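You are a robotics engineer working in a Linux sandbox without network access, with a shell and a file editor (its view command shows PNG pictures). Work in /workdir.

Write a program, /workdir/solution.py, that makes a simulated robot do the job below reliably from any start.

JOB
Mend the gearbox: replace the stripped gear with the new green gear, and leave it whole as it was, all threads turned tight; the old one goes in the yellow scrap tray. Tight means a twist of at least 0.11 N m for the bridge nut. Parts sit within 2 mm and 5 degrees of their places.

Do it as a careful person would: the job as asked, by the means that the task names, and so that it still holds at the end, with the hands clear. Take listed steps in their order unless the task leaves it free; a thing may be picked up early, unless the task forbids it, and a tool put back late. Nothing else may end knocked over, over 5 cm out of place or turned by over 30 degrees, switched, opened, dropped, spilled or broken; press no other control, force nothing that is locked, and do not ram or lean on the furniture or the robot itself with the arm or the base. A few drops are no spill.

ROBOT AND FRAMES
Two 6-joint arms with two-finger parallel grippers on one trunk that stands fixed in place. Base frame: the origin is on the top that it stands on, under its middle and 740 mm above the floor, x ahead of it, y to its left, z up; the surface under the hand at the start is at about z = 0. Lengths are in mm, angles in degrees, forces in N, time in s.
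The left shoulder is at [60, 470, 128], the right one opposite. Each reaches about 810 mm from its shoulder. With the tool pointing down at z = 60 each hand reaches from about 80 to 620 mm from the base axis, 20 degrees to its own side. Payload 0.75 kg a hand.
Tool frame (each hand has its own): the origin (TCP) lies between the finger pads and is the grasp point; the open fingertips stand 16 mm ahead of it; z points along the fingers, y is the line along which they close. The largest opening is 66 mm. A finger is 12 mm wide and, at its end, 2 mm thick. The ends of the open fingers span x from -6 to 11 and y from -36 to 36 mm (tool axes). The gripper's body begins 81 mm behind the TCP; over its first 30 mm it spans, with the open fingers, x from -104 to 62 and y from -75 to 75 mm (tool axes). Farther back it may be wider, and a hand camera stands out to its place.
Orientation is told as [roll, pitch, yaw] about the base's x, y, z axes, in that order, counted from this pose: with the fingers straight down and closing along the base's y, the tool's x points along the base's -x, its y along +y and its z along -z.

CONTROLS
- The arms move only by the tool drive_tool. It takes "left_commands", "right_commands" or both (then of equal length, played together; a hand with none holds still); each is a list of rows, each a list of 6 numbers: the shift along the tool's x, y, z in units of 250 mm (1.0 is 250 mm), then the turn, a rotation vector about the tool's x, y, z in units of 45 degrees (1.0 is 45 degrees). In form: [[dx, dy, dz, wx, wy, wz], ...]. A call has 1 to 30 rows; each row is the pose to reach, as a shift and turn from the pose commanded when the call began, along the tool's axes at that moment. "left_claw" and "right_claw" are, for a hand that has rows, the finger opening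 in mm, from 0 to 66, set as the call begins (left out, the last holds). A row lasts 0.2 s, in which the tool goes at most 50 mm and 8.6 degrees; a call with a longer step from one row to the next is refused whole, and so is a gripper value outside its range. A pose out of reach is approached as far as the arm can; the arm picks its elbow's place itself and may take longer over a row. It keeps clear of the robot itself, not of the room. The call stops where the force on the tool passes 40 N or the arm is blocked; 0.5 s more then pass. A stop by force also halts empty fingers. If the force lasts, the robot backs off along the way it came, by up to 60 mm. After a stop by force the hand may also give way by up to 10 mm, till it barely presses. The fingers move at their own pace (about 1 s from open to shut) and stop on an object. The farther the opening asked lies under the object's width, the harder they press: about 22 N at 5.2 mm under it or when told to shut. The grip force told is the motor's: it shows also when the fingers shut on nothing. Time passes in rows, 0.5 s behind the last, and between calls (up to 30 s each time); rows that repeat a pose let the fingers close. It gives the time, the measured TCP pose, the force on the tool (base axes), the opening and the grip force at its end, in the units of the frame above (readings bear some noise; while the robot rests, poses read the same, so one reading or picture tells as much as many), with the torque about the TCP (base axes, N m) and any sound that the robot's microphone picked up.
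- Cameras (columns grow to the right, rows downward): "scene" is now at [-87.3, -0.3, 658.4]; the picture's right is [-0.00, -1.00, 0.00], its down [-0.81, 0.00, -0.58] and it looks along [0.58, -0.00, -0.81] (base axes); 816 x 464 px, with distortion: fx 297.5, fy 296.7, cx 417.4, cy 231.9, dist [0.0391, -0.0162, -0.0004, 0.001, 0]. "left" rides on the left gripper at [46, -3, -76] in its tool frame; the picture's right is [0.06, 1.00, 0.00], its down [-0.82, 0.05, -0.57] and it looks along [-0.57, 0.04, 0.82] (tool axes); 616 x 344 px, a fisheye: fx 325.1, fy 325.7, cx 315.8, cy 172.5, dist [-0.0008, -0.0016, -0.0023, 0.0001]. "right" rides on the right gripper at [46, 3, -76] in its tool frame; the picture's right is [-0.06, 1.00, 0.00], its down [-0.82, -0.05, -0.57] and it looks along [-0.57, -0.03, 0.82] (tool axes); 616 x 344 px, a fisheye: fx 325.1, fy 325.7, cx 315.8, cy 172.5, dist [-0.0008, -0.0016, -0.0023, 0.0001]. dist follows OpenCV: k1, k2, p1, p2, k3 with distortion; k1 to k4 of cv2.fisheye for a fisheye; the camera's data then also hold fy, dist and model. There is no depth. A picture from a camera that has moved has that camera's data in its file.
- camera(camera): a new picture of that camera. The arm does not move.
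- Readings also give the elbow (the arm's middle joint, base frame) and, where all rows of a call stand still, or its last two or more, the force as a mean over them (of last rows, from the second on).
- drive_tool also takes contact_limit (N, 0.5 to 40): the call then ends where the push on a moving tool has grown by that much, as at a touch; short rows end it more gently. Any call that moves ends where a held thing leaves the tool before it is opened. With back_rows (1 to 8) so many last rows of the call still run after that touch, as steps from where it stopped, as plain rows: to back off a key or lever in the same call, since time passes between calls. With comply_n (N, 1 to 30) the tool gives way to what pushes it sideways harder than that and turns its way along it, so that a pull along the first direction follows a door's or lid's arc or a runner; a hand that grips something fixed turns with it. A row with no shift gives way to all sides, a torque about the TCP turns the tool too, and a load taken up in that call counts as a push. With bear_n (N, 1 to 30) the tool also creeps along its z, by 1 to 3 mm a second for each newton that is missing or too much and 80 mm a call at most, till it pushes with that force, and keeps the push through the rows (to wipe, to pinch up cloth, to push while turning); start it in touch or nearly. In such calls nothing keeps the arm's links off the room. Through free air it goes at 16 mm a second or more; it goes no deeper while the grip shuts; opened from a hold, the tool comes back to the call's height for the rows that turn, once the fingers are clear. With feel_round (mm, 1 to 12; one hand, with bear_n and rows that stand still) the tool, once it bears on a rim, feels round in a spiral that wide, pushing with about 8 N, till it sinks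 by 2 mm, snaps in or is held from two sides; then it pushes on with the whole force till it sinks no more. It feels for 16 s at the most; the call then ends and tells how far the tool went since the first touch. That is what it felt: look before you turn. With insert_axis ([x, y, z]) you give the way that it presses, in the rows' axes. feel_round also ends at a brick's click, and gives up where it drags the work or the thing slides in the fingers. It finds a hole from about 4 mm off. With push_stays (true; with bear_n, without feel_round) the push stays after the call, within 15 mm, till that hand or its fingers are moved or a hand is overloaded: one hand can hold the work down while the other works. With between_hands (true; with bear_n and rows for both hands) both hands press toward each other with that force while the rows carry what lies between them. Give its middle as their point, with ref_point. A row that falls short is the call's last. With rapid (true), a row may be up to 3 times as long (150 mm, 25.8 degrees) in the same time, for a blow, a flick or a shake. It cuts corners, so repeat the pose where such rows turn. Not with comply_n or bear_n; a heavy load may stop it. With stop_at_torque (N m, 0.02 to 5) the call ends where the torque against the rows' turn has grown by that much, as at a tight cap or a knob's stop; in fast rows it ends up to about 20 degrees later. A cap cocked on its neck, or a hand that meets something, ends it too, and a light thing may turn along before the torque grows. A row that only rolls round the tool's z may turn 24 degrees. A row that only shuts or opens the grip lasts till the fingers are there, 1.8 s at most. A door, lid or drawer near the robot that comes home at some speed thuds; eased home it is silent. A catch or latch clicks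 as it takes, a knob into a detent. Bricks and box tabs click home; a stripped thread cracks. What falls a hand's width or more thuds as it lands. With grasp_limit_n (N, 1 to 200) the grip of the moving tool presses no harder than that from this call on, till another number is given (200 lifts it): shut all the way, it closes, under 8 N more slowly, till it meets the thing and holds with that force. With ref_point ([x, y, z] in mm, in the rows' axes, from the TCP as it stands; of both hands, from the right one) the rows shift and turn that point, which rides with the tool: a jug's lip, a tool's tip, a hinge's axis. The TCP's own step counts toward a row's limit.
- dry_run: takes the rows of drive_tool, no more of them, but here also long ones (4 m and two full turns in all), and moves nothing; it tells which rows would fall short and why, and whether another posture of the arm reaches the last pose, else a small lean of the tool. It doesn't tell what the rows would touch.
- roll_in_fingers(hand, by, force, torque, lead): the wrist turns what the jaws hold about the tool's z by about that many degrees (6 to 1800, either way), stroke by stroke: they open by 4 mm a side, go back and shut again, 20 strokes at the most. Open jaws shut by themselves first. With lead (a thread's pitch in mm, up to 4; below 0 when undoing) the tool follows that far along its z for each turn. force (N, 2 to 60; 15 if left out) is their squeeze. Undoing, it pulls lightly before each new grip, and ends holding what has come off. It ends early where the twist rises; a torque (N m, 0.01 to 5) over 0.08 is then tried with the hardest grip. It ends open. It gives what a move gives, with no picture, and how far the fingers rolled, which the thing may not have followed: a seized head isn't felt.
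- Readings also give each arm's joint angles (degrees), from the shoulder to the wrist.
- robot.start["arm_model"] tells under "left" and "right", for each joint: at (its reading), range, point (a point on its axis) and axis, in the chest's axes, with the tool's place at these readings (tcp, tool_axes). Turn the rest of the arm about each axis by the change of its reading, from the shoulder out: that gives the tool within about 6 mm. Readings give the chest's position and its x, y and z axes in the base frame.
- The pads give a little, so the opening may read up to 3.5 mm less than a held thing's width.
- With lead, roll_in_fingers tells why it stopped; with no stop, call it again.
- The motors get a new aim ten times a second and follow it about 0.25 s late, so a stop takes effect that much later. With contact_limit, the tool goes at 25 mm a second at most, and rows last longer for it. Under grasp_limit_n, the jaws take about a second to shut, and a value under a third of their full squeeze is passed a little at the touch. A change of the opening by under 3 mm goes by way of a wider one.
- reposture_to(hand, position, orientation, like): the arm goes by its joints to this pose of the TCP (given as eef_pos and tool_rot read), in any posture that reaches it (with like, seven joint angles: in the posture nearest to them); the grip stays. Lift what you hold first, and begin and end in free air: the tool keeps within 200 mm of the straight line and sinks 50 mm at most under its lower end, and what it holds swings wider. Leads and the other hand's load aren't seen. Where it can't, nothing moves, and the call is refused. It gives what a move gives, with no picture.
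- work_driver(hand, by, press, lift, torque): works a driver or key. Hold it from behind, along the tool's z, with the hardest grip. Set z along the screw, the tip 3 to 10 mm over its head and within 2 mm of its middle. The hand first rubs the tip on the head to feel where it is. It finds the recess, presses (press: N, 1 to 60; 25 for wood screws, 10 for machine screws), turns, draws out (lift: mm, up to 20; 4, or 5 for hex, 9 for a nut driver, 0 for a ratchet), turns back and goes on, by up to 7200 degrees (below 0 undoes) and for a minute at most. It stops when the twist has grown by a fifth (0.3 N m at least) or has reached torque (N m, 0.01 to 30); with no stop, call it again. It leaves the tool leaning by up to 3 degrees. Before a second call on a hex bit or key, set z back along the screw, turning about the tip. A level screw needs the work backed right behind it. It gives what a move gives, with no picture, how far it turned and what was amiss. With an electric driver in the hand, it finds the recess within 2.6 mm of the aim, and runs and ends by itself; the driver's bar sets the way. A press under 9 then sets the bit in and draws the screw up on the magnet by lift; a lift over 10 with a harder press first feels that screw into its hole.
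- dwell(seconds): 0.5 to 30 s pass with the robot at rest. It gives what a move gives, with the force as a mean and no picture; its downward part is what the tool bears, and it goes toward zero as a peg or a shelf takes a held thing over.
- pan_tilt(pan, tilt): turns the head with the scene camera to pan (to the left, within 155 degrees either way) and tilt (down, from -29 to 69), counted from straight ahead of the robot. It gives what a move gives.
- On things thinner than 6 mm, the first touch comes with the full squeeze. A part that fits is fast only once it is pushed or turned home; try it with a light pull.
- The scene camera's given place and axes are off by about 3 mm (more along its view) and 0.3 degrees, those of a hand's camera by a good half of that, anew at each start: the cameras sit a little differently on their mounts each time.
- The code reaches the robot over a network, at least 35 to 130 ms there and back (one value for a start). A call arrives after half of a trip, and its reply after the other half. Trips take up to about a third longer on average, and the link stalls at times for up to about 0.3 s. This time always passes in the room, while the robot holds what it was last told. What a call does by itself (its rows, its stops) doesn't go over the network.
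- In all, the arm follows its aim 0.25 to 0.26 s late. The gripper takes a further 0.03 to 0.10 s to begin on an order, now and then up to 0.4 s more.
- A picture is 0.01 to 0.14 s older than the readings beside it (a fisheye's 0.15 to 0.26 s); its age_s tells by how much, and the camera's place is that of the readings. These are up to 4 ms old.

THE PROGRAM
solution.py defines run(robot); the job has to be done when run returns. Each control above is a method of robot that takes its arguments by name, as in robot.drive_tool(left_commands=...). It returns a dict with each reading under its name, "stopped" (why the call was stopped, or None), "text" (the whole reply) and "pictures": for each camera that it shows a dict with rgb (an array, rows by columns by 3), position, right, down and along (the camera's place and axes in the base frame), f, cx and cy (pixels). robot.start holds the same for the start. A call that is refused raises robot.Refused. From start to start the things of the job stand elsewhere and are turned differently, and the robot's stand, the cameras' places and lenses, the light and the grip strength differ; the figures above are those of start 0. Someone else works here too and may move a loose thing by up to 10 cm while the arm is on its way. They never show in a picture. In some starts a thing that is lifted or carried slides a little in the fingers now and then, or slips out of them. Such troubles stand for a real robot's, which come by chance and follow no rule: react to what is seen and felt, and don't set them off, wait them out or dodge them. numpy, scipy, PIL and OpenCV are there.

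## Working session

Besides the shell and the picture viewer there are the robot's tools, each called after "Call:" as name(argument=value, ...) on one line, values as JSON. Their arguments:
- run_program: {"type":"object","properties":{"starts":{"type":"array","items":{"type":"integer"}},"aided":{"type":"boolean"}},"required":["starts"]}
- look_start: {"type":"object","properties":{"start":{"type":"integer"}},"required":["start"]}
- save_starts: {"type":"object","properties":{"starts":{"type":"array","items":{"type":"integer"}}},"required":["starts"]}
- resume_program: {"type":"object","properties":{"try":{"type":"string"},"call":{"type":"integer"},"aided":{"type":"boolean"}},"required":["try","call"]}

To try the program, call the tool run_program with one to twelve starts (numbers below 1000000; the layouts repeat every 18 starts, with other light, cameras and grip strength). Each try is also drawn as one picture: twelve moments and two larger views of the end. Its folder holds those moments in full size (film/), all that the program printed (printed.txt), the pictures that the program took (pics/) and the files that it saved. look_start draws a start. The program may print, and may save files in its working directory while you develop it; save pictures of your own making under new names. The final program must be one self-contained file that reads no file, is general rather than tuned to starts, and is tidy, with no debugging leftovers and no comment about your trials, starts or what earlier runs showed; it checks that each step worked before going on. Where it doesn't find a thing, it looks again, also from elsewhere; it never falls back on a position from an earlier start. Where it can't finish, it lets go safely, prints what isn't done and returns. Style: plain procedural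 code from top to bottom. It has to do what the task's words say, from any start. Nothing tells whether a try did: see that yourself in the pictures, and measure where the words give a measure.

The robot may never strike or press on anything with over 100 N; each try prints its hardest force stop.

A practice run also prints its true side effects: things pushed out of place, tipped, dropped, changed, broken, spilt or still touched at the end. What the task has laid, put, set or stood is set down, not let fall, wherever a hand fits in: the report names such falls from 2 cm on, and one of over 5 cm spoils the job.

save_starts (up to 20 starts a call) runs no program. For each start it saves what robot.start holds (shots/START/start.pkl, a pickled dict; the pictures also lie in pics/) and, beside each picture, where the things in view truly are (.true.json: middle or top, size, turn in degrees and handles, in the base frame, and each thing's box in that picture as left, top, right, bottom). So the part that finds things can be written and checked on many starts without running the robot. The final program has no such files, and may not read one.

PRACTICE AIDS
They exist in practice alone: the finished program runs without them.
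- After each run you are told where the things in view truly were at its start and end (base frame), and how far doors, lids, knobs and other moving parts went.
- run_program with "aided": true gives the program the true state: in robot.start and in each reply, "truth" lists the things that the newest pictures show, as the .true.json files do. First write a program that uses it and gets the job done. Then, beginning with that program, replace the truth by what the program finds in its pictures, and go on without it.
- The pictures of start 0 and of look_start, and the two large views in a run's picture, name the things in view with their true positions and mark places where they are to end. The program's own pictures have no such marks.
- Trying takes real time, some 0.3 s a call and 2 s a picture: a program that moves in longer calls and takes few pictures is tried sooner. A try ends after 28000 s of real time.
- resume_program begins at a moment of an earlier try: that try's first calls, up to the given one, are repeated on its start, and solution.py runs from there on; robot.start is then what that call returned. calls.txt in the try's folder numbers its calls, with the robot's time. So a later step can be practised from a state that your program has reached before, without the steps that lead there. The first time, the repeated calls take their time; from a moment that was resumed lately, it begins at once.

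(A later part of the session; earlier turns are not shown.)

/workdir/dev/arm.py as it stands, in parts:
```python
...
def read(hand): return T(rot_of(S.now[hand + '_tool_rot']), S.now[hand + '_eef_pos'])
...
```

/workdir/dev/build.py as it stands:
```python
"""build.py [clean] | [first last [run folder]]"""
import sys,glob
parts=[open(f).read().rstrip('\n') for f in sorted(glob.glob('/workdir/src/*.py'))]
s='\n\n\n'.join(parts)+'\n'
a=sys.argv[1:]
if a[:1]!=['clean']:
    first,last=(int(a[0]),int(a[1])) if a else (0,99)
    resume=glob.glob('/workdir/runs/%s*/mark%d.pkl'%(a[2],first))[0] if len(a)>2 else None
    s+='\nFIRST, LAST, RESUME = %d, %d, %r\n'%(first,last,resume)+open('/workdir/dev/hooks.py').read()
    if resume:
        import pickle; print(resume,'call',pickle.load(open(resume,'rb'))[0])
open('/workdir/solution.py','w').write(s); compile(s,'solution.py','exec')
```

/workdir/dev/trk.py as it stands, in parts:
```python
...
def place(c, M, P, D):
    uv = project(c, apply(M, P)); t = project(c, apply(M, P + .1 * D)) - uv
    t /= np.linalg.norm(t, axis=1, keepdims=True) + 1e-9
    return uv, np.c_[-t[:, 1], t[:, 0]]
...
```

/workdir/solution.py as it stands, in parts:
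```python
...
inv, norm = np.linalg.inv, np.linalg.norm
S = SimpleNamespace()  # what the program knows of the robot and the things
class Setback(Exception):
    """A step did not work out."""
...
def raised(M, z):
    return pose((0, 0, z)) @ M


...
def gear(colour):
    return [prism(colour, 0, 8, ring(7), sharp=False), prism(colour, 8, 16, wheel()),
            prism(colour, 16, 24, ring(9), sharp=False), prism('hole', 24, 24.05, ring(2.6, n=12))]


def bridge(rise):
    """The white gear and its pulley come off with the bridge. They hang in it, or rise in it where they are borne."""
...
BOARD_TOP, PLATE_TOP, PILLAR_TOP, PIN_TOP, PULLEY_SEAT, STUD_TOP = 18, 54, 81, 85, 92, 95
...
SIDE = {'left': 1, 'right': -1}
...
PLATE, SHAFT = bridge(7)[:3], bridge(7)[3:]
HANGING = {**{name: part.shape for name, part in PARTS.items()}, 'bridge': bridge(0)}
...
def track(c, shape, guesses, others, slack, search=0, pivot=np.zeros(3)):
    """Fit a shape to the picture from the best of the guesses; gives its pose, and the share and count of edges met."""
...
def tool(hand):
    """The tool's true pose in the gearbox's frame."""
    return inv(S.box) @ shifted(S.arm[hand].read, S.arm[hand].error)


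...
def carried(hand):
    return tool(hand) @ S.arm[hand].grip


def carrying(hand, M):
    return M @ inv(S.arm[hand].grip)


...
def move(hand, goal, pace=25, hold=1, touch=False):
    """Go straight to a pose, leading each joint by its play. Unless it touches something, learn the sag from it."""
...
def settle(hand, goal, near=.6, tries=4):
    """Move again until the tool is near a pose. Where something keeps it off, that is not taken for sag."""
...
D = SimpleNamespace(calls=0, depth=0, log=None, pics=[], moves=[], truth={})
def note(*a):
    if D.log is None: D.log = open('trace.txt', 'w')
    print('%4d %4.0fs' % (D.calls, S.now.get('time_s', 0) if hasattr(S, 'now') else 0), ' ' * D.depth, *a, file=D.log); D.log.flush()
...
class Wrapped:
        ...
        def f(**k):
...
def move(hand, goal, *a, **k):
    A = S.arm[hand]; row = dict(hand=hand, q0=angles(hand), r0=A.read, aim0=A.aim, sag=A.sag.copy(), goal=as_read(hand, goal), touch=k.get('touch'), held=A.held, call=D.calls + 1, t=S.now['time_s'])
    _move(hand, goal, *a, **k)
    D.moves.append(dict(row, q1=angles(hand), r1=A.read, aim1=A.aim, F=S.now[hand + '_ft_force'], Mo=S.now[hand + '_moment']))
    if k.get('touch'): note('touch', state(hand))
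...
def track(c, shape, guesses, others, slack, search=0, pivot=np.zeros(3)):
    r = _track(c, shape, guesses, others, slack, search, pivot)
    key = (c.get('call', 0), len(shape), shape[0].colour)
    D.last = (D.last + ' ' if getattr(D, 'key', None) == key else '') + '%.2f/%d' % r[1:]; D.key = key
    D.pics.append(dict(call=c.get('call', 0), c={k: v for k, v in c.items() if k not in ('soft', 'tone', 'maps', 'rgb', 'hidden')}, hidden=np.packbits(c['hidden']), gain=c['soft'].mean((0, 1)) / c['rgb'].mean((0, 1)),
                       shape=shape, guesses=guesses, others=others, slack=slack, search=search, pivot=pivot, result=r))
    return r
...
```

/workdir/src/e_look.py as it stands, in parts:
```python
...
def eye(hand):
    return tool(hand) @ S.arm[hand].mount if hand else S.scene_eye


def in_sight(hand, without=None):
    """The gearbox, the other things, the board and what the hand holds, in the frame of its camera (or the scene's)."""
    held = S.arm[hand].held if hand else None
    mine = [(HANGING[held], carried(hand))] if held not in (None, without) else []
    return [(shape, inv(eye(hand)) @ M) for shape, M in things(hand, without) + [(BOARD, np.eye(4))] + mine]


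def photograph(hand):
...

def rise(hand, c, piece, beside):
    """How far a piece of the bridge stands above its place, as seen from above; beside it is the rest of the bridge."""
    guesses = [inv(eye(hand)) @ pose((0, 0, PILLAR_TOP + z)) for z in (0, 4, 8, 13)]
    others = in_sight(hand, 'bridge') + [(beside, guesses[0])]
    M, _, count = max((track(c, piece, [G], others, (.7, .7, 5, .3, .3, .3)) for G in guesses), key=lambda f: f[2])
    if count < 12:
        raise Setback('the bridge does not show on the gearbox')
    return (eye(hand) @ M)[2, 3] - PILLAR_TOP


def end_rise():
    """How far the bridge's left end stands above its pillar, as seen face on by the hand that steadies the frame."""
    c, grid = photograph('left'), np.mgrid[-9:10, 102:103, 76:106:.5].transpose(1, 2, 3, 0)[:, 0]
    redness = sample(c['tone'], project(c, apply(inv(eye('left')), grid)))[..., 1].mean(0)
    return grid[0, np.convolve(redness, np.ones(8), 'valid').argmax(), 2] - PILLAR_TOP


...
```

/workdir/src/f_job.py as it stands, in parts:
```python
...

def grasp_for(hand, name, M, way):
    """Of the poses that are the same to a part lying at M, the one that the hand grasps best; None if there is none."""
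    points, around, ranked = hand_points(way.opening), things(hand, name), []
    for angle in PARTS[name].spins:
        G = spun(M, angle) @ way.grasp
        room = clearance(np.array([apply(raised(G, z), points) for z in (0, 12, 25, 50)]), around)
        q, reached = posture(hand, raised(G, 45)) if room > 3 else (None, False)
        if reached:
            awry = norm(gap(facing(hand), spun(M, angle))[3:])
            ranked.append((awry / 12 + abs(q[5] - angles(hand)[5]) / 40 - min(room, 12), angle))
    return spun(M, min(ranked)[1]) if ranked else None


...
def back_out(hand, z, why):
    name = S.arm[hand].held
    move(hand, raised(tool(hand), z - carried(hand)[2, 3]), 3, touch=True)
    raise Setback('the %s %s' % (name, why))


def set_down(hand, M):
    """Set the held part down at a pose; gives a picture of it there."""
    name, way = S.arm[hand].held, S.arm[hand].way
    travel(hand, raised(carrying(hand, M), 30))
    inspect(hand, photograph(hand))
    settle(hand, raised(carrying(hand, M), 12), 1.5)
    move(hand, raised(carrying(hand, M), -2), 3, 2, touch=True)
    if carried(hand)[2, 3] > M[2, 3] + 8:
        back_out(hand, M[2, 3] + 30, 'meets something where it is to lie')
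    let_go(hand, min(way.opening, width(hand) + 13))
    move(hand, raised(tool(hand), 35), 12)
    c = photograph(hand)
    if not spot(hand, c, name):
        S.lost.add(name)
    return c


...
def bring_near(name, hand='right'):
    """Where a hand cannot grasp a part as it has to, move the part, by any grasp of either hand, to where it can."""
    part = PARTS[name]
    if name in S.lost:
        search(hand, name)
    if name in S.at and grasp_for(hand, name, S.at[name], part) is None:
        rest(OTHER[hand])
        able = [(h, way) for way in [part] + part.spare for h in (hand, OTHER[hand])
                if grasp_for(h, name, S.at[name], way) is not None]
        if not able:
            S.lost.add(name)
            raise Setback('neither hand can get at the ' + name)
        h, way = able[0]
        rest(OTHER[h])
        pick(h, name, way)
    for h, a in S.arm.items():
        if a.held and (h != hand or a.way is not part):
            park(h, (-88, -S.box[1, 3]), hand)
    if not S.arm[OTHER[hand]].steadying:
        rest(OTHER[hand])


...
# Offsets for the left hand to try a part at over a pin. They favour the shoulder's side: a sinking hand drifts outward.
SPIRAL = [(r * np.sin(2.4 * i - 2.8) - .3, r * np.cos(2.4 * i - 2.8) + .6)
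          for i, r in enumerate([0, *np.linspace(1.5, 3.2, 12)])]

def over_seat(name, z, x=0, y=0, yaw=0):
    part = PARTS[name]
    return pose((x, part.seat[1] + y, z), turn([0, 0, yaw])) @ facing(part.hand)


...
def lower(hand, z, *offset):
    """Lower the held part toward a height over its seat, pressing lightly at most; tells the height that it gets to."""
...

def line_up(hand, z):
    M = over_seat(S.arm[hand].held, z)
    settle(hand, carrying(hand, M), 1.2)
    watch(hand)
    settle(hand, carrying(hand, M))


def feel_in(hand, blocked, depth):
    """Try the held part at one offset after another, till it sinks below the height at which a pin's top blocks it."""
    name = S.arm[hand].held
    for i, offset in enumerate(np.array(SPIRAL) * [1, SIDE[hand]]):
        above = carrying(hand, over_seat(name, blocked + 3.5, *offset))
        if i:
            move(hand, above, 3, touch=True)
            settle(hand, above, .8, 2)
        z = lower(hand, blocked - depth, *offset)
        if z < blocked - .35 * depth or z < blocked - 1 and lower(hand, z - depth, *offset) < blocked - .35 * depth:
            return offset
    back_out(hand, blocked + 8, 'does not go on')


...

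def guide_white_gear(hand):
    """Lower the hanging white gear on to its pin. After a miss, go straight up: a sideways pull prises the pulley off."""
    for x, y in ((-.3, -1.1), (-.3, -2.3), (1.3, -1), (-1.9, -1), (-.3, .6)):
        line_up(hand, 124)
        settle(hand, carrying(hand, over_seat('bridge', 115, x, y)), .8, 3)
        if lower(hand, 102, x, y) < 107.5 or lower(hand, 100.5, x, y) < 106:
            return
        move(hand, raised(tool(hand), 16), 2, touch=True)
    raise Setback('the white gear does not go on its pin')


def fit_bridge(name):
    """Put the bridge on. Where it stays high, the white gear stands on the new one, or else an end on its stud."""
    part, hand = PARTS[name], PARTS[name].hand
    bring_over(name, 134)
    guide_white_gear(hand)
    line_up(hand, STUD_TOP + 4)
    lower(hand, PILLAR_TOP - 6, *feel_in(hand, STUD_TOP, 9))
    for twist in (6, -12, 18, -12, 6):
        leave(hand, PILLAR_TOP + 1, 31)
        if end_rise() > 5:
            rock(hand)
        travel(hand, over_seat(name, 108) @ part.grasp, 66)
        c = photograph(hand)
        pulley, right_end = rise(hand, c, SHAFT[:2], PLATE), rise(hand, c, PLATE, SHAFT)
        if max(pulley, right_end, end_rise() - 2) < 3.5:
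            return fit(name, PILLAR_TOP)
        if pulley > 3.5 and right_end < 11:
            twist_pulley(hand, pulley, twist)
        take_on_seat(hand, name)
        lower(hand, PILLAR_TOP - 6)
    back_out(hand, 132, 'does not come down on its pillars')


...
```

```bash
cd /workdir; python3 - <<'E'
p='src/f_job.py'; s=open(p).read()
old=s[s.index("def guide_white_gear("):s.index("def fit_bridge(")]
new='''def guide_white_gear(hand):
    """Lower the hanging white gear on to its pin. A miss is left straight up: a side pull would prise off the pulley."""
    for offset in ((-.3, -1.1), (-.3, -2.3), (1.3, -1), (-1.9, -1), (-.3, .6)):
        line_up(hand, 124)
        settle(hand, carrying(hand, over_seat('bridge', 114, *offset)), .8, 3)
        if lower(hand, 102.5, *offset) < 107:
            return
        move(hand, raised(tool(hand), 16), 2, touch=True)
    raise Setback('the white gear does not go on its pin')


'''
new=new.replace('A miss is left straight up: a side pull would prise off the pulley.','Leave a miss straight up: a side pull prises the pulley off.')
open(p,'w').write(s.replace(old,new))
E
awk 'length>120' src/*.py; python3 dev/build.py 6 6 033_start122; sed -i 's/for offset in ((-.3, -1.1), /for offset in ((0, 3), (3, 1.5), (-3.2, 0), (0, -5), (-.3, -1.1), /' solution.py; grep -n "for offset in" solution.py
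```

```text
/workdir/runs/033_start122/mark6.pkl call 318
1270:    for offset in ((0, 3), (3, 1.5), (-3.2, 0), (0, -5), (-.3, -1.1), (-.3, -2.3), (1.3, -1), (-1.9, -1), (-.3, .6)):
```

Call:
resume_program(try="033_start122", call=318, aided=true)

```text
start 122: the program ran to its end; ended at 771 s after 280 calls; force stops 0; side effects: none; picture: runs/034_start122/film.png
truly, at the start (base frame, mm): blue gear middle [300.0, -63.0, 62.0], turned -90.0 degrees; green gear middle [390.0, -192.0, 30.0], turned -91.0 degrees; white gear middle [300.0, -131.0, 77.0], turned -90.0 degrees; bearing bridge middle [300.0, -90.0, 88.0], turned -90.0 degrees; bridge nut middle [300.0, 0.0, 91.0], turned -90.0 degrees; bridge nut middle [300.0, -180.0, 91.0], turned -90.0 degrees; output pulley middle [300.0, -131.0, 99.0], turned -90.0 degrees; stripped gear middle [300.0, -97.0, 66.0], turned -90.0 degrees; yellow scrap tray top [385.0, 125.0, 22.0], turned -90.0 degrees; yellow scrap tray middle [385.0, 125.0, 29.0], turned -90.0 degrees; motor pinion middle [300.0, -28.0, 59.0], turned to 0.0 degrees (shut 0.0, open 360.0); gearbox frame middle [300.0, -90.0, 56.0], turned -90.0 degrees; cream project board middle [315.0, -90.0, 16.0], turned -90.0 degrees; gearbox leaflet middle [588.0, -107.0, 133.0], turned -90.0 degrees
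truly, at the end (base frame, mm): blue gear middle [300.0, -62.0, 62.0], turned -90.0 degrees; green gear middle [300.0, -97.0, 66.0], turned -75.0 degrees; white gear middle [211.0, -126.0, 42.0], turned -118.0 degrees; bearing bridge middle [211.0, -82.0, 45.0], turned -90.0 degrees; bridge nut middle [212.0, 49.0, 24.0], turned 80.0 degrees; bridge nut middle [212.0, -228.0, 24.0], turned 92.0 degrees; output pulley middle [212.0, -119.0, 63.0], turned -118.0 degrees; stripped gear middle [387.0, -7.0, 30.0], turned -61.0 degrees; yellow scrap tray top [385.0, 125.0, 22.0], turned -90.0 degrees; gearbox frame middle [300.0, -89.0, 56.0], turned -90.0 degrees; yellow scrap tray middle [385.0, 125.0, 29.0], turned -90.0 degrees; cream project board middle [315.0, -90.0, 16.0], turned -90.0 degrees; motor pinion middle [300.0, -28.0, 59.0], turned to -0.0 degrees (shut 0.0, open 360.0); gearbox leaflet middle [588.0, -107.0, 133.0], turned -90.0 degrees
truly, parts that move: motor pinion turns from 0 (shut) to 360 (open) degrees: 0 at the start, 0 to 0 on the way, -0 at the end
Setback: the white gear does not go on its pin
Setback: something is in the way of the right hand
Setback: the white gear does not go on its pin
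Setback: something is in the way of the right hand
Setback: something is in the way of the right hand
Not done: put the bridge back, screw the right nut tight, screw the left nut tight, put the old gear in the tray
time 771 calls 598
```

```bash
cd /workdir; awk '$1>=334 && $1<=440' runs/034_start122/trace.txt | grep -E "TRUE|lower|inspect|REPLY|SETB|touch|settle right 0.8" | grep -v "^.*  touch.*F\[.*XXX" | sed -E 's/ +/ /g; s/green gear \[[^;]*;//; s/gearbox frame.*//; s/output pulley[^;]*;?//; s/blue gear[^;]*;//; s/yaw \S+//; s/Mz \S+ w \S+//; s/right //' | cut -c1-150 | head -70
```

```text
 334 464s TRUE white gear [-83, -44, 58] y-90 t11; bearing bridge [-84, 0, 68] y-90 t11; 
 334 464s inspect -> 0.65/74 0.66/77 0.60/70 0.68/79 off [ 0. 0.6 0.6 0.8 0. -0.3]
 338 468s TRUE white gear [0, -40, 124] y-90 t1; bearing bridge [0, 2, 142] y-90 t1; 
 338 468s inspect -> 0.68/63 0.67/62 0.63/59 0.68/63 off [-0.3 0.7 1.4 1.3 -0.1 -0.1]
 341 471s TRUE white gear [-1, -39, 112] y-90 t1; bearing bridge [-1, 2, 131] y-90 t1; 
 341 471s inspect -> 0.66/69 0.67/69 0.65/68 0.66/69 off [ 0.1 0.7 1.4 1.3 -0.1 -0.4]
 348 478s settle 0.8 3.0 -> [ -1. -8.3 128.3] tilt[ 0. -16.2]  F[0.5 1.9 0.6]  held [ -1.1 3.5 113.7][-0.1 0.1 0.2]
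 349 480s touch [ 1.4 -6.6 123.4] tilt[ -0.7 -17.6]  F[ 0.5 -0.3 7.1]  held [ 1.5 5.6 109.1][ 1.3 -0.6 0.1]
 349 480s lower 102.5 0.0 3.0 -> 109.1 [ 1.4 -6.6 123.4] tilt[ -0.7 -17.6]  F[ 0.5 -0.3 7.1]  held [ 1.5 5.6 109.1][ 1.3 -0.6 0.1]
 350 482s touch [ 1.7 -7.4 139.6] tilt[ -0.9 -17.6]  F[ 1.2 1.2 -2.5]  held [ 1.8 4.8 125.3][ 1.3 -0.8 0. ]
 352 483s TRUE white gear [-1, -41, 116] y-89 t5; bearing bridge [0, 1, 130] y-90 t5; 
 352 483s inspect -> 0.67/64 0.66/65 0.25/29 0.65/62 off [ 0.1 1. 1.8 6.3 -0. -0. ]
 359 490s settle 0.8 3.0 -> [ 3.1 -11.7 127.5] tilt[ 0.1 -21.2]  F[-3.9 -1.9 -2.2]  held [ 3. 1. 113.8][0. 0.1 0. ]
 360 493s touch [ 5.6 -8.3 123.8] tilt[ -0.6 -22.4]  F[1.2 0.3 6.8]  held [ 5.6 4.7 110.3][ 1.1 -0.5 0. ]
 360 493s lower 102.5 3.0 1.5 -> 110.3 [ 5.6 -8.3 123.8] tilt[ -0.6 -22.4]  F[1.2 0.3 6.8]  held [ 5.6 4.7 110.3][ 1.1 -0.5 0. ]
 361 495s touch [ 4.7 -8.8 138.5] tilt[ -0.7 -22.5]  F[ 0.2 0.5 -3.7]  held [ 4.7 4.2 125. ][ 1.2 -0.6 -0.1]
 364 497s TRUE white gear [-1, -40, 114] y-89 t4; bearing bridge [-1, 2, 129] y-90 t4; 
 364 497s inspect -> 0.64/56 0.60/53 0.59/52 0.66/58 off [-0.2 0.9 0.8 9.5 -0.1 0.3]
 369 502s settle 0.8 3.0 -> [ -2.7 -13.4 125.9] tilt[ -0.1 -24.5]  F[-1. 0. 2.8]  held [ -2.5 0. 113.9][ 0. -0.1 -0.1]
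 370 504s touch [ -1.3 -10.8 121.7] tilt[ -0.5 -25.5]  F[0.4 0.3 7.6]  held [ -1. 2.8 110. ][ 1. -0.6 0. ]
 370 504s lower 102.5 -3.2 0.0 -> 109.9 [ -1.3 -10.8 121.7] tilt[ -0.5 -25.5]  F[0.4 0.3 7.6]  held [ -1. 2.8 110. ][ 1. -0.6 0. ]
 371 507s touch [ -3.1 -11.1 136.6] tilt[ -0.1 -25.1]  F[ 0.9 0.1 -3.3]  held [ -3. 2.4 124.8][ 0.6 -0.3 0.3]
 374 509s TRUE white gear [-3, -41, 115] y-92 t8; bearing bridge [-2, 2, 128] y-90 t8; 
 374 509s inspect -> 0.42/34 0.49/39 0.47/38 0.44/35 off [-0.3 1.9 1.8 12.3 -0. 0.2]
 377 512s settle 0.8 3.0 -> [ -0.5 -17.4 126.5] tilt[ 0. -27.3]  F[-0.3 1.2 1.8]  held [ -0.2 -4.4 114.2][ 0.1 -0.1 0.1]
 378 514s touch [ 1.1 -14.9 122. ] tilt[ -0.2 -28.2]  F[-1.7 0.8 8.2]  held [ 1.5 -1.7 109.9][ 1. -0.3 0. ]
 378 514s lower 102.5 0.0 -5.0 -> 109.9 [ 1.1 -14.9 122. ] tilt[ -0.2 -28.2]  F[-1.7 0.8 8.2]  held [ 1.5 -1.7 109.9][ 1. -0.3 0. ]
 379 517s touch [ 0.8 -15.3 136.6] tilt[ 0.1 -27.9]  F[-0.6 0. -3.7]  held [ 1.1 -2.1 124.4][0.7 0.1 0.1]
 384 521s TRUE white gear [-4, -39, 116] y-92 t7; bearing bridge [-3, 4, 128] y-90 t7; 
 384 521s inspect -> 0.43/35 0.41/33 0.36/31 0.43/35 off [-0.3 1.9 1.8 12.3 -0. 0.2]
 386 523s settle 0.8 3.0 -> [ -0.9 -13.9 125.7] tilt[ 0.2 -27.3]  F[-0.2 0.5 1. ]  held [ -0.6 -0.9 113.4][0.1 0.1 0. ]
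 387 525s touch [ 1.1 -12.2 120.9] tilt[ -0.2 -27.8]  F[-1.9 -1. 7.9]  held [ 1.5 0.9 108.7][ 0.6 -0.1 -0.3]
 387 525s lower 102.5 -0.3 -1.1 -> 108.7 [ 1.1 -12.2 120.9] tilt[ -0.2 -27.8]  F[-1.9 -1. 7.9]  held [ 1.5 0.9 108.7][ 0.6 -0.1 -0.3]
 388 527s touch [ 0.1 -13.6 135.7] tilt[ -0.1 -27.5]  F[-0.2 -0.5 -3.9]  held [ 0.5 -0.5 123.4][ 0.3 -0.1 -0.1]
 389 527s TRUE white gear [-4, -40, 115] y-94 t8; bearing bridge [-3, 4, 127] y-90 t8; 
 389 527s inspect -> 0.45/37 0.45/37 0.37/31 0.45/37 off [-0.3 2. 3.4 13.3 -0. -0. ]
 396 534s settle 0.8 3.0 -> [ -0.1 -15.8 127. ] tilt[ -0.3 -28.4]  F[ 4.3 2.7 -0.4]  held [ 0.3 -2.7 113.4][ 0. -0.1 -0.4]
 397 537s touch [ 1.1 -13.4 121.6] tilt[ -0.3 -28.9]  F[ 0.2 -1.1 5.6]  held [ 1.5 -0.2 108.1][ 0.6 -0.3 -0.1]
 397 537s lower 102.5 -0.3 -2.3 -> 108.1 [ 1.1 -13.4 121.6] tilt[ -0.3 -28.9]  F[ 0.2 -1.1 5.6]  held [ 1.5 -0.2 108.1][ 0.6 -0.3 -0.1]
 398 539s touch [ -0.8 -13.4 137.6] tilt[ 0.3 -28.6]  F[-0.1 -0.1 -2.8]  held [ -0.6 -0.3 124.1][0.3 0.1 0.4]
 399 539s TRUE white gear [-5, -39, 116] y-100 t7; bearing bridge [-5, 4, 129] y-90 t7; 
 399 539s inspect -> 0.49/41 0.49/41 0.46/39 0.51/43 off [-0.3 1.9 3.4 13.2 -0. -0.1]
 404 544s settle 0.8 3.0 -> [ 0.8 -13.7 127.9] tilt[ 0. -28.2]  F[ 2.1 2.7 -0.4]  held [ 1.1 -0.5 114.3][ 0. -0.1 0.3]
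 405 546s touch [ 2.1 -12.3 121.3] tilt[ -0.3 -28.9]  F[-0.3 0.5 6.9]  held [ 2.5 1.1 107.9][ 0.7 -0.3 0. ]
 405 546s lower 102.5 1.3 -1.0 -> 107.8 [ 2.1 -12.3 121.3] tilt[ -0.3 -28.9]  F[-0.3 0.5 6.9]  held [ 2.5 1.1 107.9][ 0.7 -0.3 0. ]
 406 549s touch [ 1.5 -12.3 135.9] tilt[ 0.1 -28.6]  F[-0.4 -0.1 -2.4]  held [ 1.8 1. 122.4][0.4 0.1 0.1]
 409 551s TRUE white gear [-4, -39, 118] y-108 t7; bearing bridge [-3, 4, 130] y-90 t7; 
 409 551s inspect -> 0.45/38 0.38/32 0.34/28 0.42/36 off [-0.3 1.9 3.4 13.2 -0. -0.1]
 413 555s settle 0.8 3.0 -> [ -1.8 -13. 128.4] tilt[ -0.4 -28.6]  F[ 1.1 1.8 -2.3]  held [ -1.4 0.2 114.9][ 0.4 -0.3 0. ]
 414 557s touch [ -1.3 -12.2 121.2] tilt[ -0.4 -28.8]  F[-0.6 0.8 6.7]  held [ -0.9 1. 107.7][ 0.6 -0.3 0. ]
 415 559s touch [ -1.2 -12.2 121.1] tilt[ -0.4 -28.8]  F[0.3 1.3 7.4]  held [ -0.8 1. 107.6][ 0.6 -0.3 0. ]
 415 559s lower 102.5 -1.9 -1.0 -> 107.6 [ -1.2 -12.2 121.1] tilt[ -0.4 -28.8]  F[0.3 1.3 7.4]  held [ -0.8 1. 107.6][ 0.6 -0.3 0. ]
 416 561s touch [ -3.1 -13.4 136.1] tilt[ 0.1 -28.3]  F[-0.5 0.1 -2.7]  held [ -2.8 -0.3 122.5][0.1 0.1 0.2]
 419 563s TRUE white gear [-5, -40, 117] y-113 t8; bearing bridge [-4, 3, 128] y-90 t8; 
 419 563s inspect -> 0.52/43 0.46/38 0.46/38 0.47/39 off [-0.2 2.1 3.3 13.9 -0.1 -0.2]
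 423 567s settle 0.8 3.0 -> [ -0.7 -12. 127.4] tilt[ -0.1 -28.8]  F[-0.3 0.3 2.4]  held [ -0.4 1.1 114. ][-0.1 0.2 -0.3]
 424 569s touch [ -0.3 -9.6 121.2] tilt[ -0.2 -29.7]  F[-0.7 0.4 6.2]  held [ 0.1 3.7 108. ][ 0.7 0. -0.1]
 424 569s lower 102.5 -0.3 0.6 -> 108.0 [ -0.3 -9.6 121.2] tilt[ -0.2 -29.7]  F[-0.7 0.4 6.2]  held [ 0.1 3.7 108. ][ 0.7 0. -0.1]
 425 572s touch [ -1.3 -10.6 135.9] tilt[ 0.1 -29.5]  F[-1.2 0.7 -3.1]  held [ -1. 2.6 122.7][0.5 0.2 0. ]
 425 572s SETBACK the white gear does not go on its pin
 429 574s TRUE white gear [-3, -39, 127] y-114 t8; bearing bridge [-3, 4, 139] y-90 t8; 
 429 574s inspect -> 0.50/43 0.40/34 0.38/32 0.50/43 off [-0.3 2. 3.6 14.2 -0.1 -0.2]
 431 576s TRUE white gear [-3, -39, 117] y-114 t7; bearing bridge [-3, 4, 129] y-90 t7; 
 431 576s inspect -> 0.47/38 0.40/33 0.35/29 0.47/38 off [-0.3 2. 3.6 14.5 -0. -0.1]
 434 579s settle 0.8 3.0 -> [ -0.6 -10.5 126.3] tilt[ 0.2 -29.3]  F[0.3 0. 1.3]  held [ -0.4 2.8 112.7][-0.1 0.3 0.1]
 435 581s touch [ 0.9 -7.8 121.1] tilt[ -0.2 -30. ]  F[ 0.9 -0.6 6.3]  held [ 1.3 5.6 107.7][ 0.6 -0.2 0.1]
 435 581s lower 102.5 0.0 3.0 -> 107.6 [ 0.9 -7.8 121.1] tilt[ -0.2 -30. ]  F[ 0.9 -0.6 6.3]  held [ 1.3 5.6 107.7][ 0.6 -0.2 0.1]
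 436 584s touch [ -0.5 -8.2 135.4] tilt[ -0.1 -29.6]  F[ 0.4 0.1 -3.5]  held [ -0.1 5.1 121.9][ 0.2 0.1 -0.1]
 439 586s TRUE white gear [-4, -38, 117] y-112 t7; bearing bridge [-4, 4, 130] y-90 t7; 
 439 586s inspect -> 0.49/41 0.48/40 0.42/36 0.49/41 off [-0.2 1.9 3.2 14.5 -0. -0.2]
```

```bash
cd /workdir; python3 - <<'E'
p='src/f_job.py'; s=open(p).read()
old=s[s.index("def guide_white_gear("):s.index("def fit_bridge(")]
new='''def guide_white_gear(hand):
    """Lower the hanging white gear on to its pin, without pressing: where it misses, its pulley is seen to ride up."""
    for x, y in SPIRAL:
        line_up(hand, 123, x, -y)
        settle(hand, carrying(hand, over_seat('bridge', 113.5, x, -y)), .8, 3)
        if rise(hand, photograph(hand), HANGING['bridge'][3:5], PLATE, carried(hand)) < 2.5:
            if lower(hand, 102.5, x, -y) > 107:
                break
            return
        move(hand, raised(tool(hand), 10), 2)  # straight up, since a pull to the side may prise the pulley off
    back_out(hand, 128, 'does not go on')


'''
s=s.replace(old,new)
s=s.replace('''def line_up(hand, z):
    M = over_seat(S.arm[hand].held, z)
''','''def line_up(hand, z, *offset):
    M = over_seat(S.arm[hand].held, z, *offset)
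''')
s=s.replace('''        c = photograph(hand)
        pulley, right_end = rise(hand, c, SHAFT[:2], PLATE), rise(hand, c, PLATE, SHAFT)
''','''        c, seat = photograph(hand), over_seat(name, PILLAR_TOP)
        pulley, right_end = rise(hand, c, SHAFT[:2], PLATE, seat), rise(hand, c, PLATE, SHAFT, seat)
''')
s=s.replace('''        if a.held and (h != hand or a.way is not part):
''','''        if a.held and (h != hand or a.way is not part or (part.grasp @ a.grip)[2, 2] < np.cos(np.radians(ASKEW))):
''')
s=s.replace('''def grasp_for(hand''','''ASKEW = 6  # a part that has tipped further in the fingers is set down and taken anew


def grasp_for(hand''',1)
open(p,'w').write(s)
p='src/e_look.py'; s=open(p).read()
old=s[s.index("def rise("):s.index("def end_rise(")]
new='''def rise(hand, c, piece, beside, place):
    """How far a piece of the bridge stands above its place, as seen from above; beside it is the rest of the bridge."""
    guesses = [inv(eye(hand)) @ raised(place, z) for z in (0, 4, 8, 13)]
    others = in_sight(hand, 'bridge') + [(beside, guesses[0])]
    M, _, count = max((track(c, piece, [G], others, (.7, .7, 5, .3, .3, .3)) for G in guesses), key=lambda f: f[2])
    if count < 12:
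        raise Setback('the bridge does not show clearly')
    return (eye(hand) @ M)[2, 3] - place[2, 3]


'''
open(p,'w').write(s.replace(old,new))
E
awk 'length>120' src/*.py; python3 dev/build.py 6 6 033_start122
cat >> solution.py <<'E'

def guide_white_gear(hand):
    for x, y in [(0,0),(0,1),(0,2),(0,3),(0,-1),(0,-2),(0,-3),(0,-4),(1,0),(2,0),(3,0),(-1,0),(-2,0),(-3,0),(1.5,1.5),(-1.5,-1.5),(0,-.6),(0,-.6),(0,-.6)]:
        line_up(hand, 123, x, y)
        settle(hand, carrying(hand, over_seat('bridge', 113.5, x, y)), .8, 3)
        try: rise(hand, photograph(hand), HANGING['bridge'][3:5], PLATE, carried(hand))
        except Setback as e: note('rise fails')
        move(hand, raised(tool(hand), 10), 2)
    raise SystemExit
E
cat > dev/gw.sh <<'E'
#!/bin/bash
# gw.sh run from to
awk -v a=$2 -v b=$3 '$1>=a && $1<=b' /workdir/runs/$1*/trace.txt | grep -E "${G:-TRUE|rise|REPLY|SETB|settle right 0.8}" | sed -E 's/ +/ /g; s/green gear \[[^;]*;//; s/gearbox frame.*//; s/blue gear[^;]*;//; s/yaw \S+//; s/Mz \S+ w \S+//; s/right //; s/-> \[[^]]*\] tilt\[[^]]*\]//; s/ y-?[0-9]+ / /g; s/bearing //; s/output //; s/^ ([0-9]+) [0-9]+s/\1/' | cut -c1-${W:-130}
E
chmod +x dev/gw.sh
```

```text
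/workdir/runs/033_start122/mark6.pkl call 318
```

Call:
resume_program(try="033_start122", call=318, aided=true)

```text
start 122: the program ran to its end; ended at 622 s after 186 calls; force stops 0; side effects: gb frame is still touched; gb bridge is still touched; picture: runs/035_start122/film.png
truly, at the start (base frame, mm): blue gear middle [300.0, -63.0, 62.0], turned -90.0 degrees; green gear middle [390.0, -192.0, 30.0], turned -91.0 degrees; white gear middle [300.0, -131.0, 77.0], turned -90.0 degrees; bearing bridge middle [300.0, -90.0, 88.0], turned -90.0 degrees; bridge nut middle [300.0, 0.0, 91.0], turned -90.0 degrees; bridge nut middle [300.0, -180.0, 91.0], turned -90.0 degrees; output pulley middle [300.0, -131.0, 99.0], turned -90.0 degrees; stripped gear middle [300.0, -97.0, 66.0], turned -90.0 degrees; yellow scrap tray top [385.0, 125.0, 22.0], turned -90.0 degrees; yellow scrap tray middle [385.0, 125.0, 29.0], turned -90.0 degrees; motor pinion middle [300.0, -28.0, 59.0], turned to 0.0 degrees (shut 0.0, open 360.0); gearbox frame middle [300.0, -90.0, 56.0], turned -90.0 degrees; cream project board middle [315.0, -90.0, 16.0], turned -90.0 degrees; gearbox leaflet middle [588.0, -107.0, 133.0], turned -90.0 degrees
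truly, at the end (base frame, mm): blue gear middle [300.0, -62.0, 62.0], turned -90.0 degrees; green gear middle [301.0, -97.0, 66.0], turned -74.0 degrees; white gear middle [300.0, -130.0, 111.0], turned -74.0 degrees; bearing bridge middle [300.0, -89.0, 130.0], turned -90.0 degrees; bridge nut middle [212.0, 49.0, 24.0], turned 80.0 degrees; bridge nut middle [212.0, -228.0, 24.0], turned 92.0 degrees; output pulley middle [300.0, -131.0, 132.0], turned -74.0 degrees; stripped gear middle [387.0, -7.0, 30.0], turned -61.0 degrees; yellow scrap tray top [385.0, 125.0, 22.0], turned -90.0 degrees; motor pinion middle [300.0, -28.0, 59.0], turned to -0.0 degrees (shut 0.0, open 360.0); gearbox frame middle [300.0, -89.0, 56.0], turned -90.0 degrees; cream project board middle [315.0, -90.0, 16.0], turned -90.0 degrees; yellow scrap tray middle [385.0, 125.0, 29.0], turned -90.0 degrees; gearbox leaflet middle [588.0, -107.0, 133.0], turned -90.0 degrees
truly, parts that move: motor pinion turns from 0 (shut) to 360 (open) degrees: 0 at the start, 0 to 0 on the way, -0 at the end
time 622 calls 504
```

```bash
cd /workdir; G="TRUE|rise|REPLY|SETB|settle right 0.8" dev/gw.sh 035 334 900 | awk '/settle/{sub(/.*held /,""); s=$0; next} /TRUE/{t=$0; next} {print t " | est " s " | " $0}' | sed 's/TRUE//' | cut -c1-210
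```

```text
344  white gear [-1, -40, 108] t1; bridge [0, 1, 121] t1; pulley [-1, -40, 130] t1 | est [ -0.2 0.1 113.4][ 0.1 0.1 -0.1] | 344 rise -> 6.4 0.91/30 0.91/30 1.00/33 1.00/33
353  white gear [-1, -39, 108] t5; bridge [0, 1, 120] t1; pulley [-1, -41, 130] t5 | est [ -0.3 0. 112.3][-0.3 0.1 -0.2] | 353 rise -> 8.2 0.20/6 0.94/31 0.94/31 0.91/30
360  white gear [0, -37, 108] t3; bridge [0, 3, 121] t1; pulley [0, -39, 130] t3 | est [ 0.3 2.2 113.5][ 0.1 -0.1 0.1] | 360 rise -> 6.9 0.93/27 0.90/27 0.97/29 0.93/28
366  white gear [0, -37, 108] t2; bridge [0, 4, 121] t2; pulley [-1, -37, 130] t2 | est [ -0.1 3.3 112.8][0. 0.3 0. ] | 366 rise -> 6.5 0.76/25 0.82/27 0.82/27 0.78/25
374  white gear [0, -41, 101] t1; bridge [0, 0, 120] t1; pulley [1, -42, 123] t1 | est [ 0.4 -0.7 112.9][0. 0. 0.] | 374 rise -> 1.0 0.85/28 0.85/28 1.00/33 0.07/2
385  white gear [0, -42, 102] t3; bridge [-1, -1, 119] t1; pulley [-1, -42, 123] t3 | est [ -1.4 -2.2 112.2][ 0. 0.2 -0.1] | 385 rise -> 0.6 0.82/23 0.82/23 0.82/23 0.03/1
395  white gear [0, -42, 103] t2; bridge [0, -2, 121] t1; pulley [1, -43, 124] t2 | est [ 0.3 -2.9 113.7][0.1 0. 0.1] | 395 rise -> 1.1 0.79/26 0.88/29 0.91/31 0.03/1
406  white gear [0, -44, 108] t4; bridge [0, -3, 121] t1; pulley [-1, -46, 129] t4 | est [ -0.2 -3.9 113.3][ 0. -0.1 0.2] | 406 rise -> 7.4 0.84/27 0.84/27 0.84/27 0.81/26
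414  white gear [2, -39, 108] t1; bridge [1, 2, 120] t0; pulley [2, -40, 130] t1 | est [ 1.4 0.4 114. ][-0.2 -0.1 0.2] | 414 rise -> 5.0 0.70/23 0.79/26 0.82/27 0.03/1
426  white gear [2, -39, 108] t4; bridge [2, 1, 121] t1; pulley [2, -40, 130] t4 | est [ 2.3 0.2 112.9][ 0. -0.1 0. ] | 426 rise -> 8.2 0.27/9 0.67/20 0.63/19 0.70/21
435  white gear [3, -40, 108] t1; bridge [2, 1, 122] t1; pulley [3, -40, 130] t1 | est [ 3.2 0.2 114.9][ 0.2 0. -0.1] | 435 rise -> 4.8 0.85/29 0.88/28 0.88/28 0.17/5
441  white gear [0, -41, 103] t1; bridge [0, 1, 121] t1; pulley [0, -41, 124] t1 | est [ -0.5 -0.1 113.7][ 0. -0.1 0. ] | 441 rise -> 1.2 0.94/33 0.94/33 0.94/33 0.03/1
449  white gear [-2, -40, 108] t3; bridge [-2, 1, 122] t1; pulley [-3, -40, 130] t3 | est [ -2.2 0.1 114.4][ 0.1 -0.1 0.1] | 449 rise -> 5.0 0.70/23 0.73/24 0.73/24 0.76/26
458  white gear [-3, -39, 108] t3; bridge [-2, 1, 122] t1; pulley [-3, -40, 130] t3 | est [ -2.2 0.1 113.6][ 0.1 -0.2 0. ] | 458 rise -> 6.0 0.94/30 0.94/30 0.94/30 0.94/30
466  white gear [1, -38, 109] t6; bridge [1, 2, 121] t1; pulley [1, -41, 130] t6 | est [ 0.6 0.9 112.9][-0.3 0.4 -0.1] | 466 rise -> 7.7 0.59/17 0.59/17 0.79/23 0.72/21
474  white gear [-1, -41, 103] t2; bridge [-1, 0, 122] t1; pulley [-1, -42, 125] t2 | est [ -1.3 -1.5 113.6][ 0.1 -0.2 0.1] | 474 rise -> 1.7 0.86/24 0.89/25 0.82/23 0.09/3
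484  white gear [1, -40, 108] t4; bridge [0, 1, 121] t1; pulley [0, -41, 130] t4 | est [ -0.3 -0.3 113.6][-0.1 0. 0.2] | 484 rise -> 6.2 0.86/25 0.93/27 0.90/26 0.87/26
492  white gear [0, -41, 102] t1; bridge [0, 0, 120] t1; pulley [0, -42, 123] t1 | est [ 0.3 -1. 113. ][-0.2 -0.2 0. ] | 492 rise -> 0.9 0.97/31 1.00/32 0.25/7 0.13/4
503  white gear [1, -40, 108] t4; bridge [1, 1, 121] t1; pulley [1, -41, 130] t4 | est [ 0.6 -0.5 113.5][ 0.2 -0.1 -0.2] | 503 rise -> 6.5 0.77/24 0.94/29 0.90/28 0.90/28
```

```bash
cd /workdir; python3 - <<'E'
p='src/f_job.py'; s=open(p).read()
old=s[s.index("def guide_white_gear("):s.index("def fit_bridge(")]
new='''def guide_white_gear(hand):
    """Lower the hanging white gear on to its pin, without pressing: where it misses, its pulley is seen to ride up."""
    for offset in SPIRAL * [1, SIDE[hand]]:
        line_up(hand, 123, *offset)
        settle(hand, carrying(hand, over_seat('bridge', 113.5, *offset)), .8, 3)
        if rise(hand, photograph(hand), HANGING['bridge'][3:5], PLATE, carried(hand)) < 3:
            if lower(hand, 102.5, *offset) < 107:
                return
            break
        move(hand, raised(tool(hand), 10), 2)  # straight up, since a pull to the side may prise the pulley off
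    back_out(hand, 128, 'does not go on')


'''
s=s.replace(old,new)
s=s.replace('''SPIRAL = [(r * np.sin(2.4 * i - 2.8) - .3, r * np.cos(2.4 * i - 2.8) + .6)
          for i, r in enumerate([0, *np.linspace(1.5, 3.2, 12)])]''','''SPIRAL = np.array([(r * np.sin(2.4 * i - 2.8) - .3, r * np.cos(2.4 * i - 2.8) + .6)
                   for i, r in enumerate([0, *np.linspace(1.5, 3.2, 12)])])''')
s=s.replace("enumerate(np.array(SPIRAL) * [1, SIDE[hand]])","enumerate(SPIRAL * [1, SIDE[hand]])")
open(p,'w').write(s)
E
awk 'length>120' src/*.py; python3 dev/build.py 6 6 033_start122
cat >> solution.py <<'E'

_gw = guide_white_gear
def guide_white_gear(hand):
    if not getattr(D, 'tipped', 0):
        D.tipped = 1
        for _ in range(2):
            line_up(hand, 123, 0, 4); lower(hand, 101, 0, 4); move(hand, raised(tool(hand), 16), 2, touch=True)
        raise Setback('tipped on purpose')
    _gw(hand)
E
```

```text
/workdir/runs/033_start122/mark6.pkl call 318
```

Call:
resume_program(try="033_start122", call=318, aided=true)

```text
start 122: the program ran to its end; ended at 573 s after 123 calls; force stops 0; side effects: gb frame is still touched; picture: runs/036_start122/film.png
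truly, at the start (base frame, mm): blue gear middle [300.0, -63.0, 62.0], turned -90.0 degrees; green gear middle [390.0, -192.0, 30.0], turned -91.0 degrees; white gear middle [300.0, -131.0, 77.0], turned -90.0 degrees; bearing bridge middle [300.0, -90.0, 88.0], turned -90.0 degrees; bridge nut middle [300.0, 0.0, 91.0], turned -90.0 degrees; bridge nut middle [300.0, -180.0, 91.0], turned -90.0 degrees; output pulley middle [300.0, -131.0, 99.0], turned -90.0 degrees; stripped gear middle [300.0, -97.0, 66.0], turned -90.0 degrees; yellow scrap tray top [385.0, 125.0, 22.0], turned -90.0 degrees; yellow scrap tray middle [385.0, 125.0, 29.0], turned -90.0 degrees; motor pinion middle [300.0, -28.0, 59.0], turned to 0.0 degrees (shut 0.0, open 360.0); gearbox frame middle [300.0, -90.0, 56.0], turned -90.0 degrees; cream project board middle [315.0, -90.0, 16.0], turned -90.0 degrees; gearbox leaflet middle [588.0, -107.0, 133.0], turned -90.0 degrees
truly, at the end (base frame, mm): blue gear middle [300.0, -62.0, 62.0], turned -90.0 degrees; green gear middle [300.0, -97.0, 66.0], turned -74.0 degrees; white gear middle [300.0, -131.0, 77.0], turned -82.0 degrees; bearing bridge middle [300.0, -89.0, 88.0], turned -90.0 degrees; bridge nut middle [212.0, 49.0, 24.0], turned 80.0 degrees; bridge nut middle [212.0, -228.0, 24.0], turned 92.0 degrees; output pulley middle [300.0, -131.0, 99.0], turned -82.0 degrees; stripped gear middle [387.0, -7.0, 30.0], turned -61.0 degrees; yellow scrap tray top [385.0, 125.0, 22.0], turned -90.0 degrees; motor pinion middle [300.0, -28.0, 59.0], turned to -0.0 degrees (shut 0.0, open 360.0); gearbox frame middle [300.0, -89.0, 56.0], turned -90.0 degrees; cream project board middle [315.0, -90.0, 16.0], turned -90.0 degrees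; yellow scrap tray middle [385.0, 125.0, 29.0], turned -90.0 degrees; gearbox leaflet middle [588.0, -107.0, 133.0], turned -90.0 degrees
truly, parts that move: motor pinion turns from 0 (shut) to 360 (open) degrees: 0 at the start, 0 to 0 on the way, -0 at the end
Setback: tipped on purpose
time 573 calls 441
```

```bash
cd /workdir; G="TRUE|rise|REPLY|SETB|inspect|> |lower" W=150 dev/gw.sh 036 345 900 | grep -vE "touch|settle|travel|locate|fingers" | head -60
```

```text
347 TRUE white gear [-2, -37, 116] t6; bridge [-1, 6, 130] t6; pulley [-1, -35, 137] t6
347 inspect -> 0.62/60 0.30/34 0.28/32 0.59/56 off [-0.1 0.8 0.8 6.1 -0.3 0.2]
353 lower 101.0 0.0 4.0 -> 108.5 [ 1.6 -6.2 121.1] tilt[ -0.4 -22. ]  F[-0.1 0.9 7.2]  held [ 1.7 6.9 108.5][ 0.9 -0.2 -0.1]
354 SETBACK tipped on purpose
354 > set_down right
358 TRUE white gear [-85, -45, 69] t18; bridge [-84, 0, 74] t18; pulley [-85, -38, 90] t18
358 inspect -> 0.51/46 0.51/46 0.51/46 0.53/48 off [-0.1 1.4 2.2 12. -0.3 0.4]
361 let_go 38.5   F[-1. -1.7 -1.8] 
363 TRUE white gear [-86, -39, 42] t18; bridge [-87, 5, 45] t11; pulley [-85, -32, 63] t18
363 > pick bridge
378 take bridge   F[ 1. -0.6 0.4]  held [-89.2 4.8 37.2][-11.2 -0.1 0.2]
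380 TRUE white gear [-87, -40, 59] t11; bridge [-87, 4, 69] t11; pulley [-87, -36, 80] t11
380 inspect -> 0.70/86 0.70/85 0.70/86 0.70/86 off [ 0. 0.3 0.6 0.1 -0. -0. ]
380 > steady left
384 TRUE white gear [-3, -40, 125] t0; bridge [-3, 2, 143] t0; pulley [-3, -40, 146] t0
384 inspect -> 0.80/90 0.78/90 0.76/88 0.80/90 off [ 0.2 0.4 1.1 0.3 0. -0.2]
384 > guide_white_gear right
386 TRUE white gear [-1, -40, 112] t0; bridge [0, 2, 130] t0; pulley [-1, -40, 134] t0
386 inspect -> 0.73/85 0.74/86 0.72/85 0.73/85 off [ 0.2 0.5 1.3 0.4 0.1 -0.1]
392 TRUE white gear [0, -41, 102] t1; bridge [0, 1, 121] t1; pulley [1, -41, 124] t1
392 rise -> 0.6 1.00/32 1.00/33 1.00/33 0.03/1
393 lower 102.5 -0.3 -0.6 -> 102.8 [ 1.4 -12.2 117.5] tilt[ -0.1 -15.3]  F[ 0.8 -1.6 0.2]  held [ 1.3 -0.3 102.9][-0.1 0. -0.2]
396 TRUE white gear [0, -41, 87] t0; bridge [0, 1, 105] t0; pulley [0, -41, 108] t0
396 inspect -> 0.72/76 0.70/75 0.66/69 0.72/76 off [-0.3 0.5 1. 0.3 -0. 0.1]
397 > feel_in 95.0 9.0
399 lower 86.0 -0.3 -0.6 -> 87.09 [ 0.6 -12.8 101.4] tilt[ -0.3 -15.4]  F[ 0.9 -0.3 4.8]  held [ 1. -0.9 87.1][ 0.2 -0.3 -0.2]
400 lower 75.0 -0.3 -0.6 -> 86.10 [ 1.1 -12.9 100.3] tilt[ -0.6 -15.9]  F[-1.2 -7.4 16.3]  held [ 1.5 -0.8 86.1][ 0.7 -0.7 0. ]
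401 let_go 31.0   F[-0.6 -0.3 -2.6] 
402 TRUE white gear [0, -41, 83] t2; bridge [0, 1, 92] t3; pulley [0, -42, 105] t2
402 end_rise -> 1.0
406 rise -> 6.9 0.97/33 1.00/34 1.00/34 1.00/34
406 rise -> 8.4 0.58/60 0.58/60 0.58/60 0.57/59
407 TRUE white gear [1, -41, 83] t2; pulley [1, -42, 105] t2
407 end_rise -> 1.0
407 > twist_pulley 6.9 6.0
407 > come_over 44.0
423 > take_on_seat bridge
423 > come_over 44.0
427 TRUE white gear [1, -41, 77] t0; bridge [0, 1, 88] t0; pulley [1, -41, 99] t0
433 take bridge   F[-0.3 0.2 0.2]  held [ 0. 0. 82.][0. 0. 0.]
434 lower 75.0 -> 82.00 [ 1.1 -11.8 96.4] tilt[ -0.3 -15.7]  F[-1.3 -3.8 14.7]  held [ 0.7 0.8 82. ][ 0.5 -0.2 0. ]
435 let_go 31.0   F[ 0.1 1.3 -0.5] 
436 TRUE  white gear [0, -41, 77] t0; pulley [0, -41, 99] t0
436 end_rise -> 1.0
440 rise -> 0.4 0.86/30 0.89/31 0.27/10 0.27/10
440 rise -> 0.6 0.64/46 0.64/46 0.64/47 0.64/47
441 end_rise -> 1.0
```

```bash
cd /workdir; python3 dev/build.py
```

```text
(no output)
```

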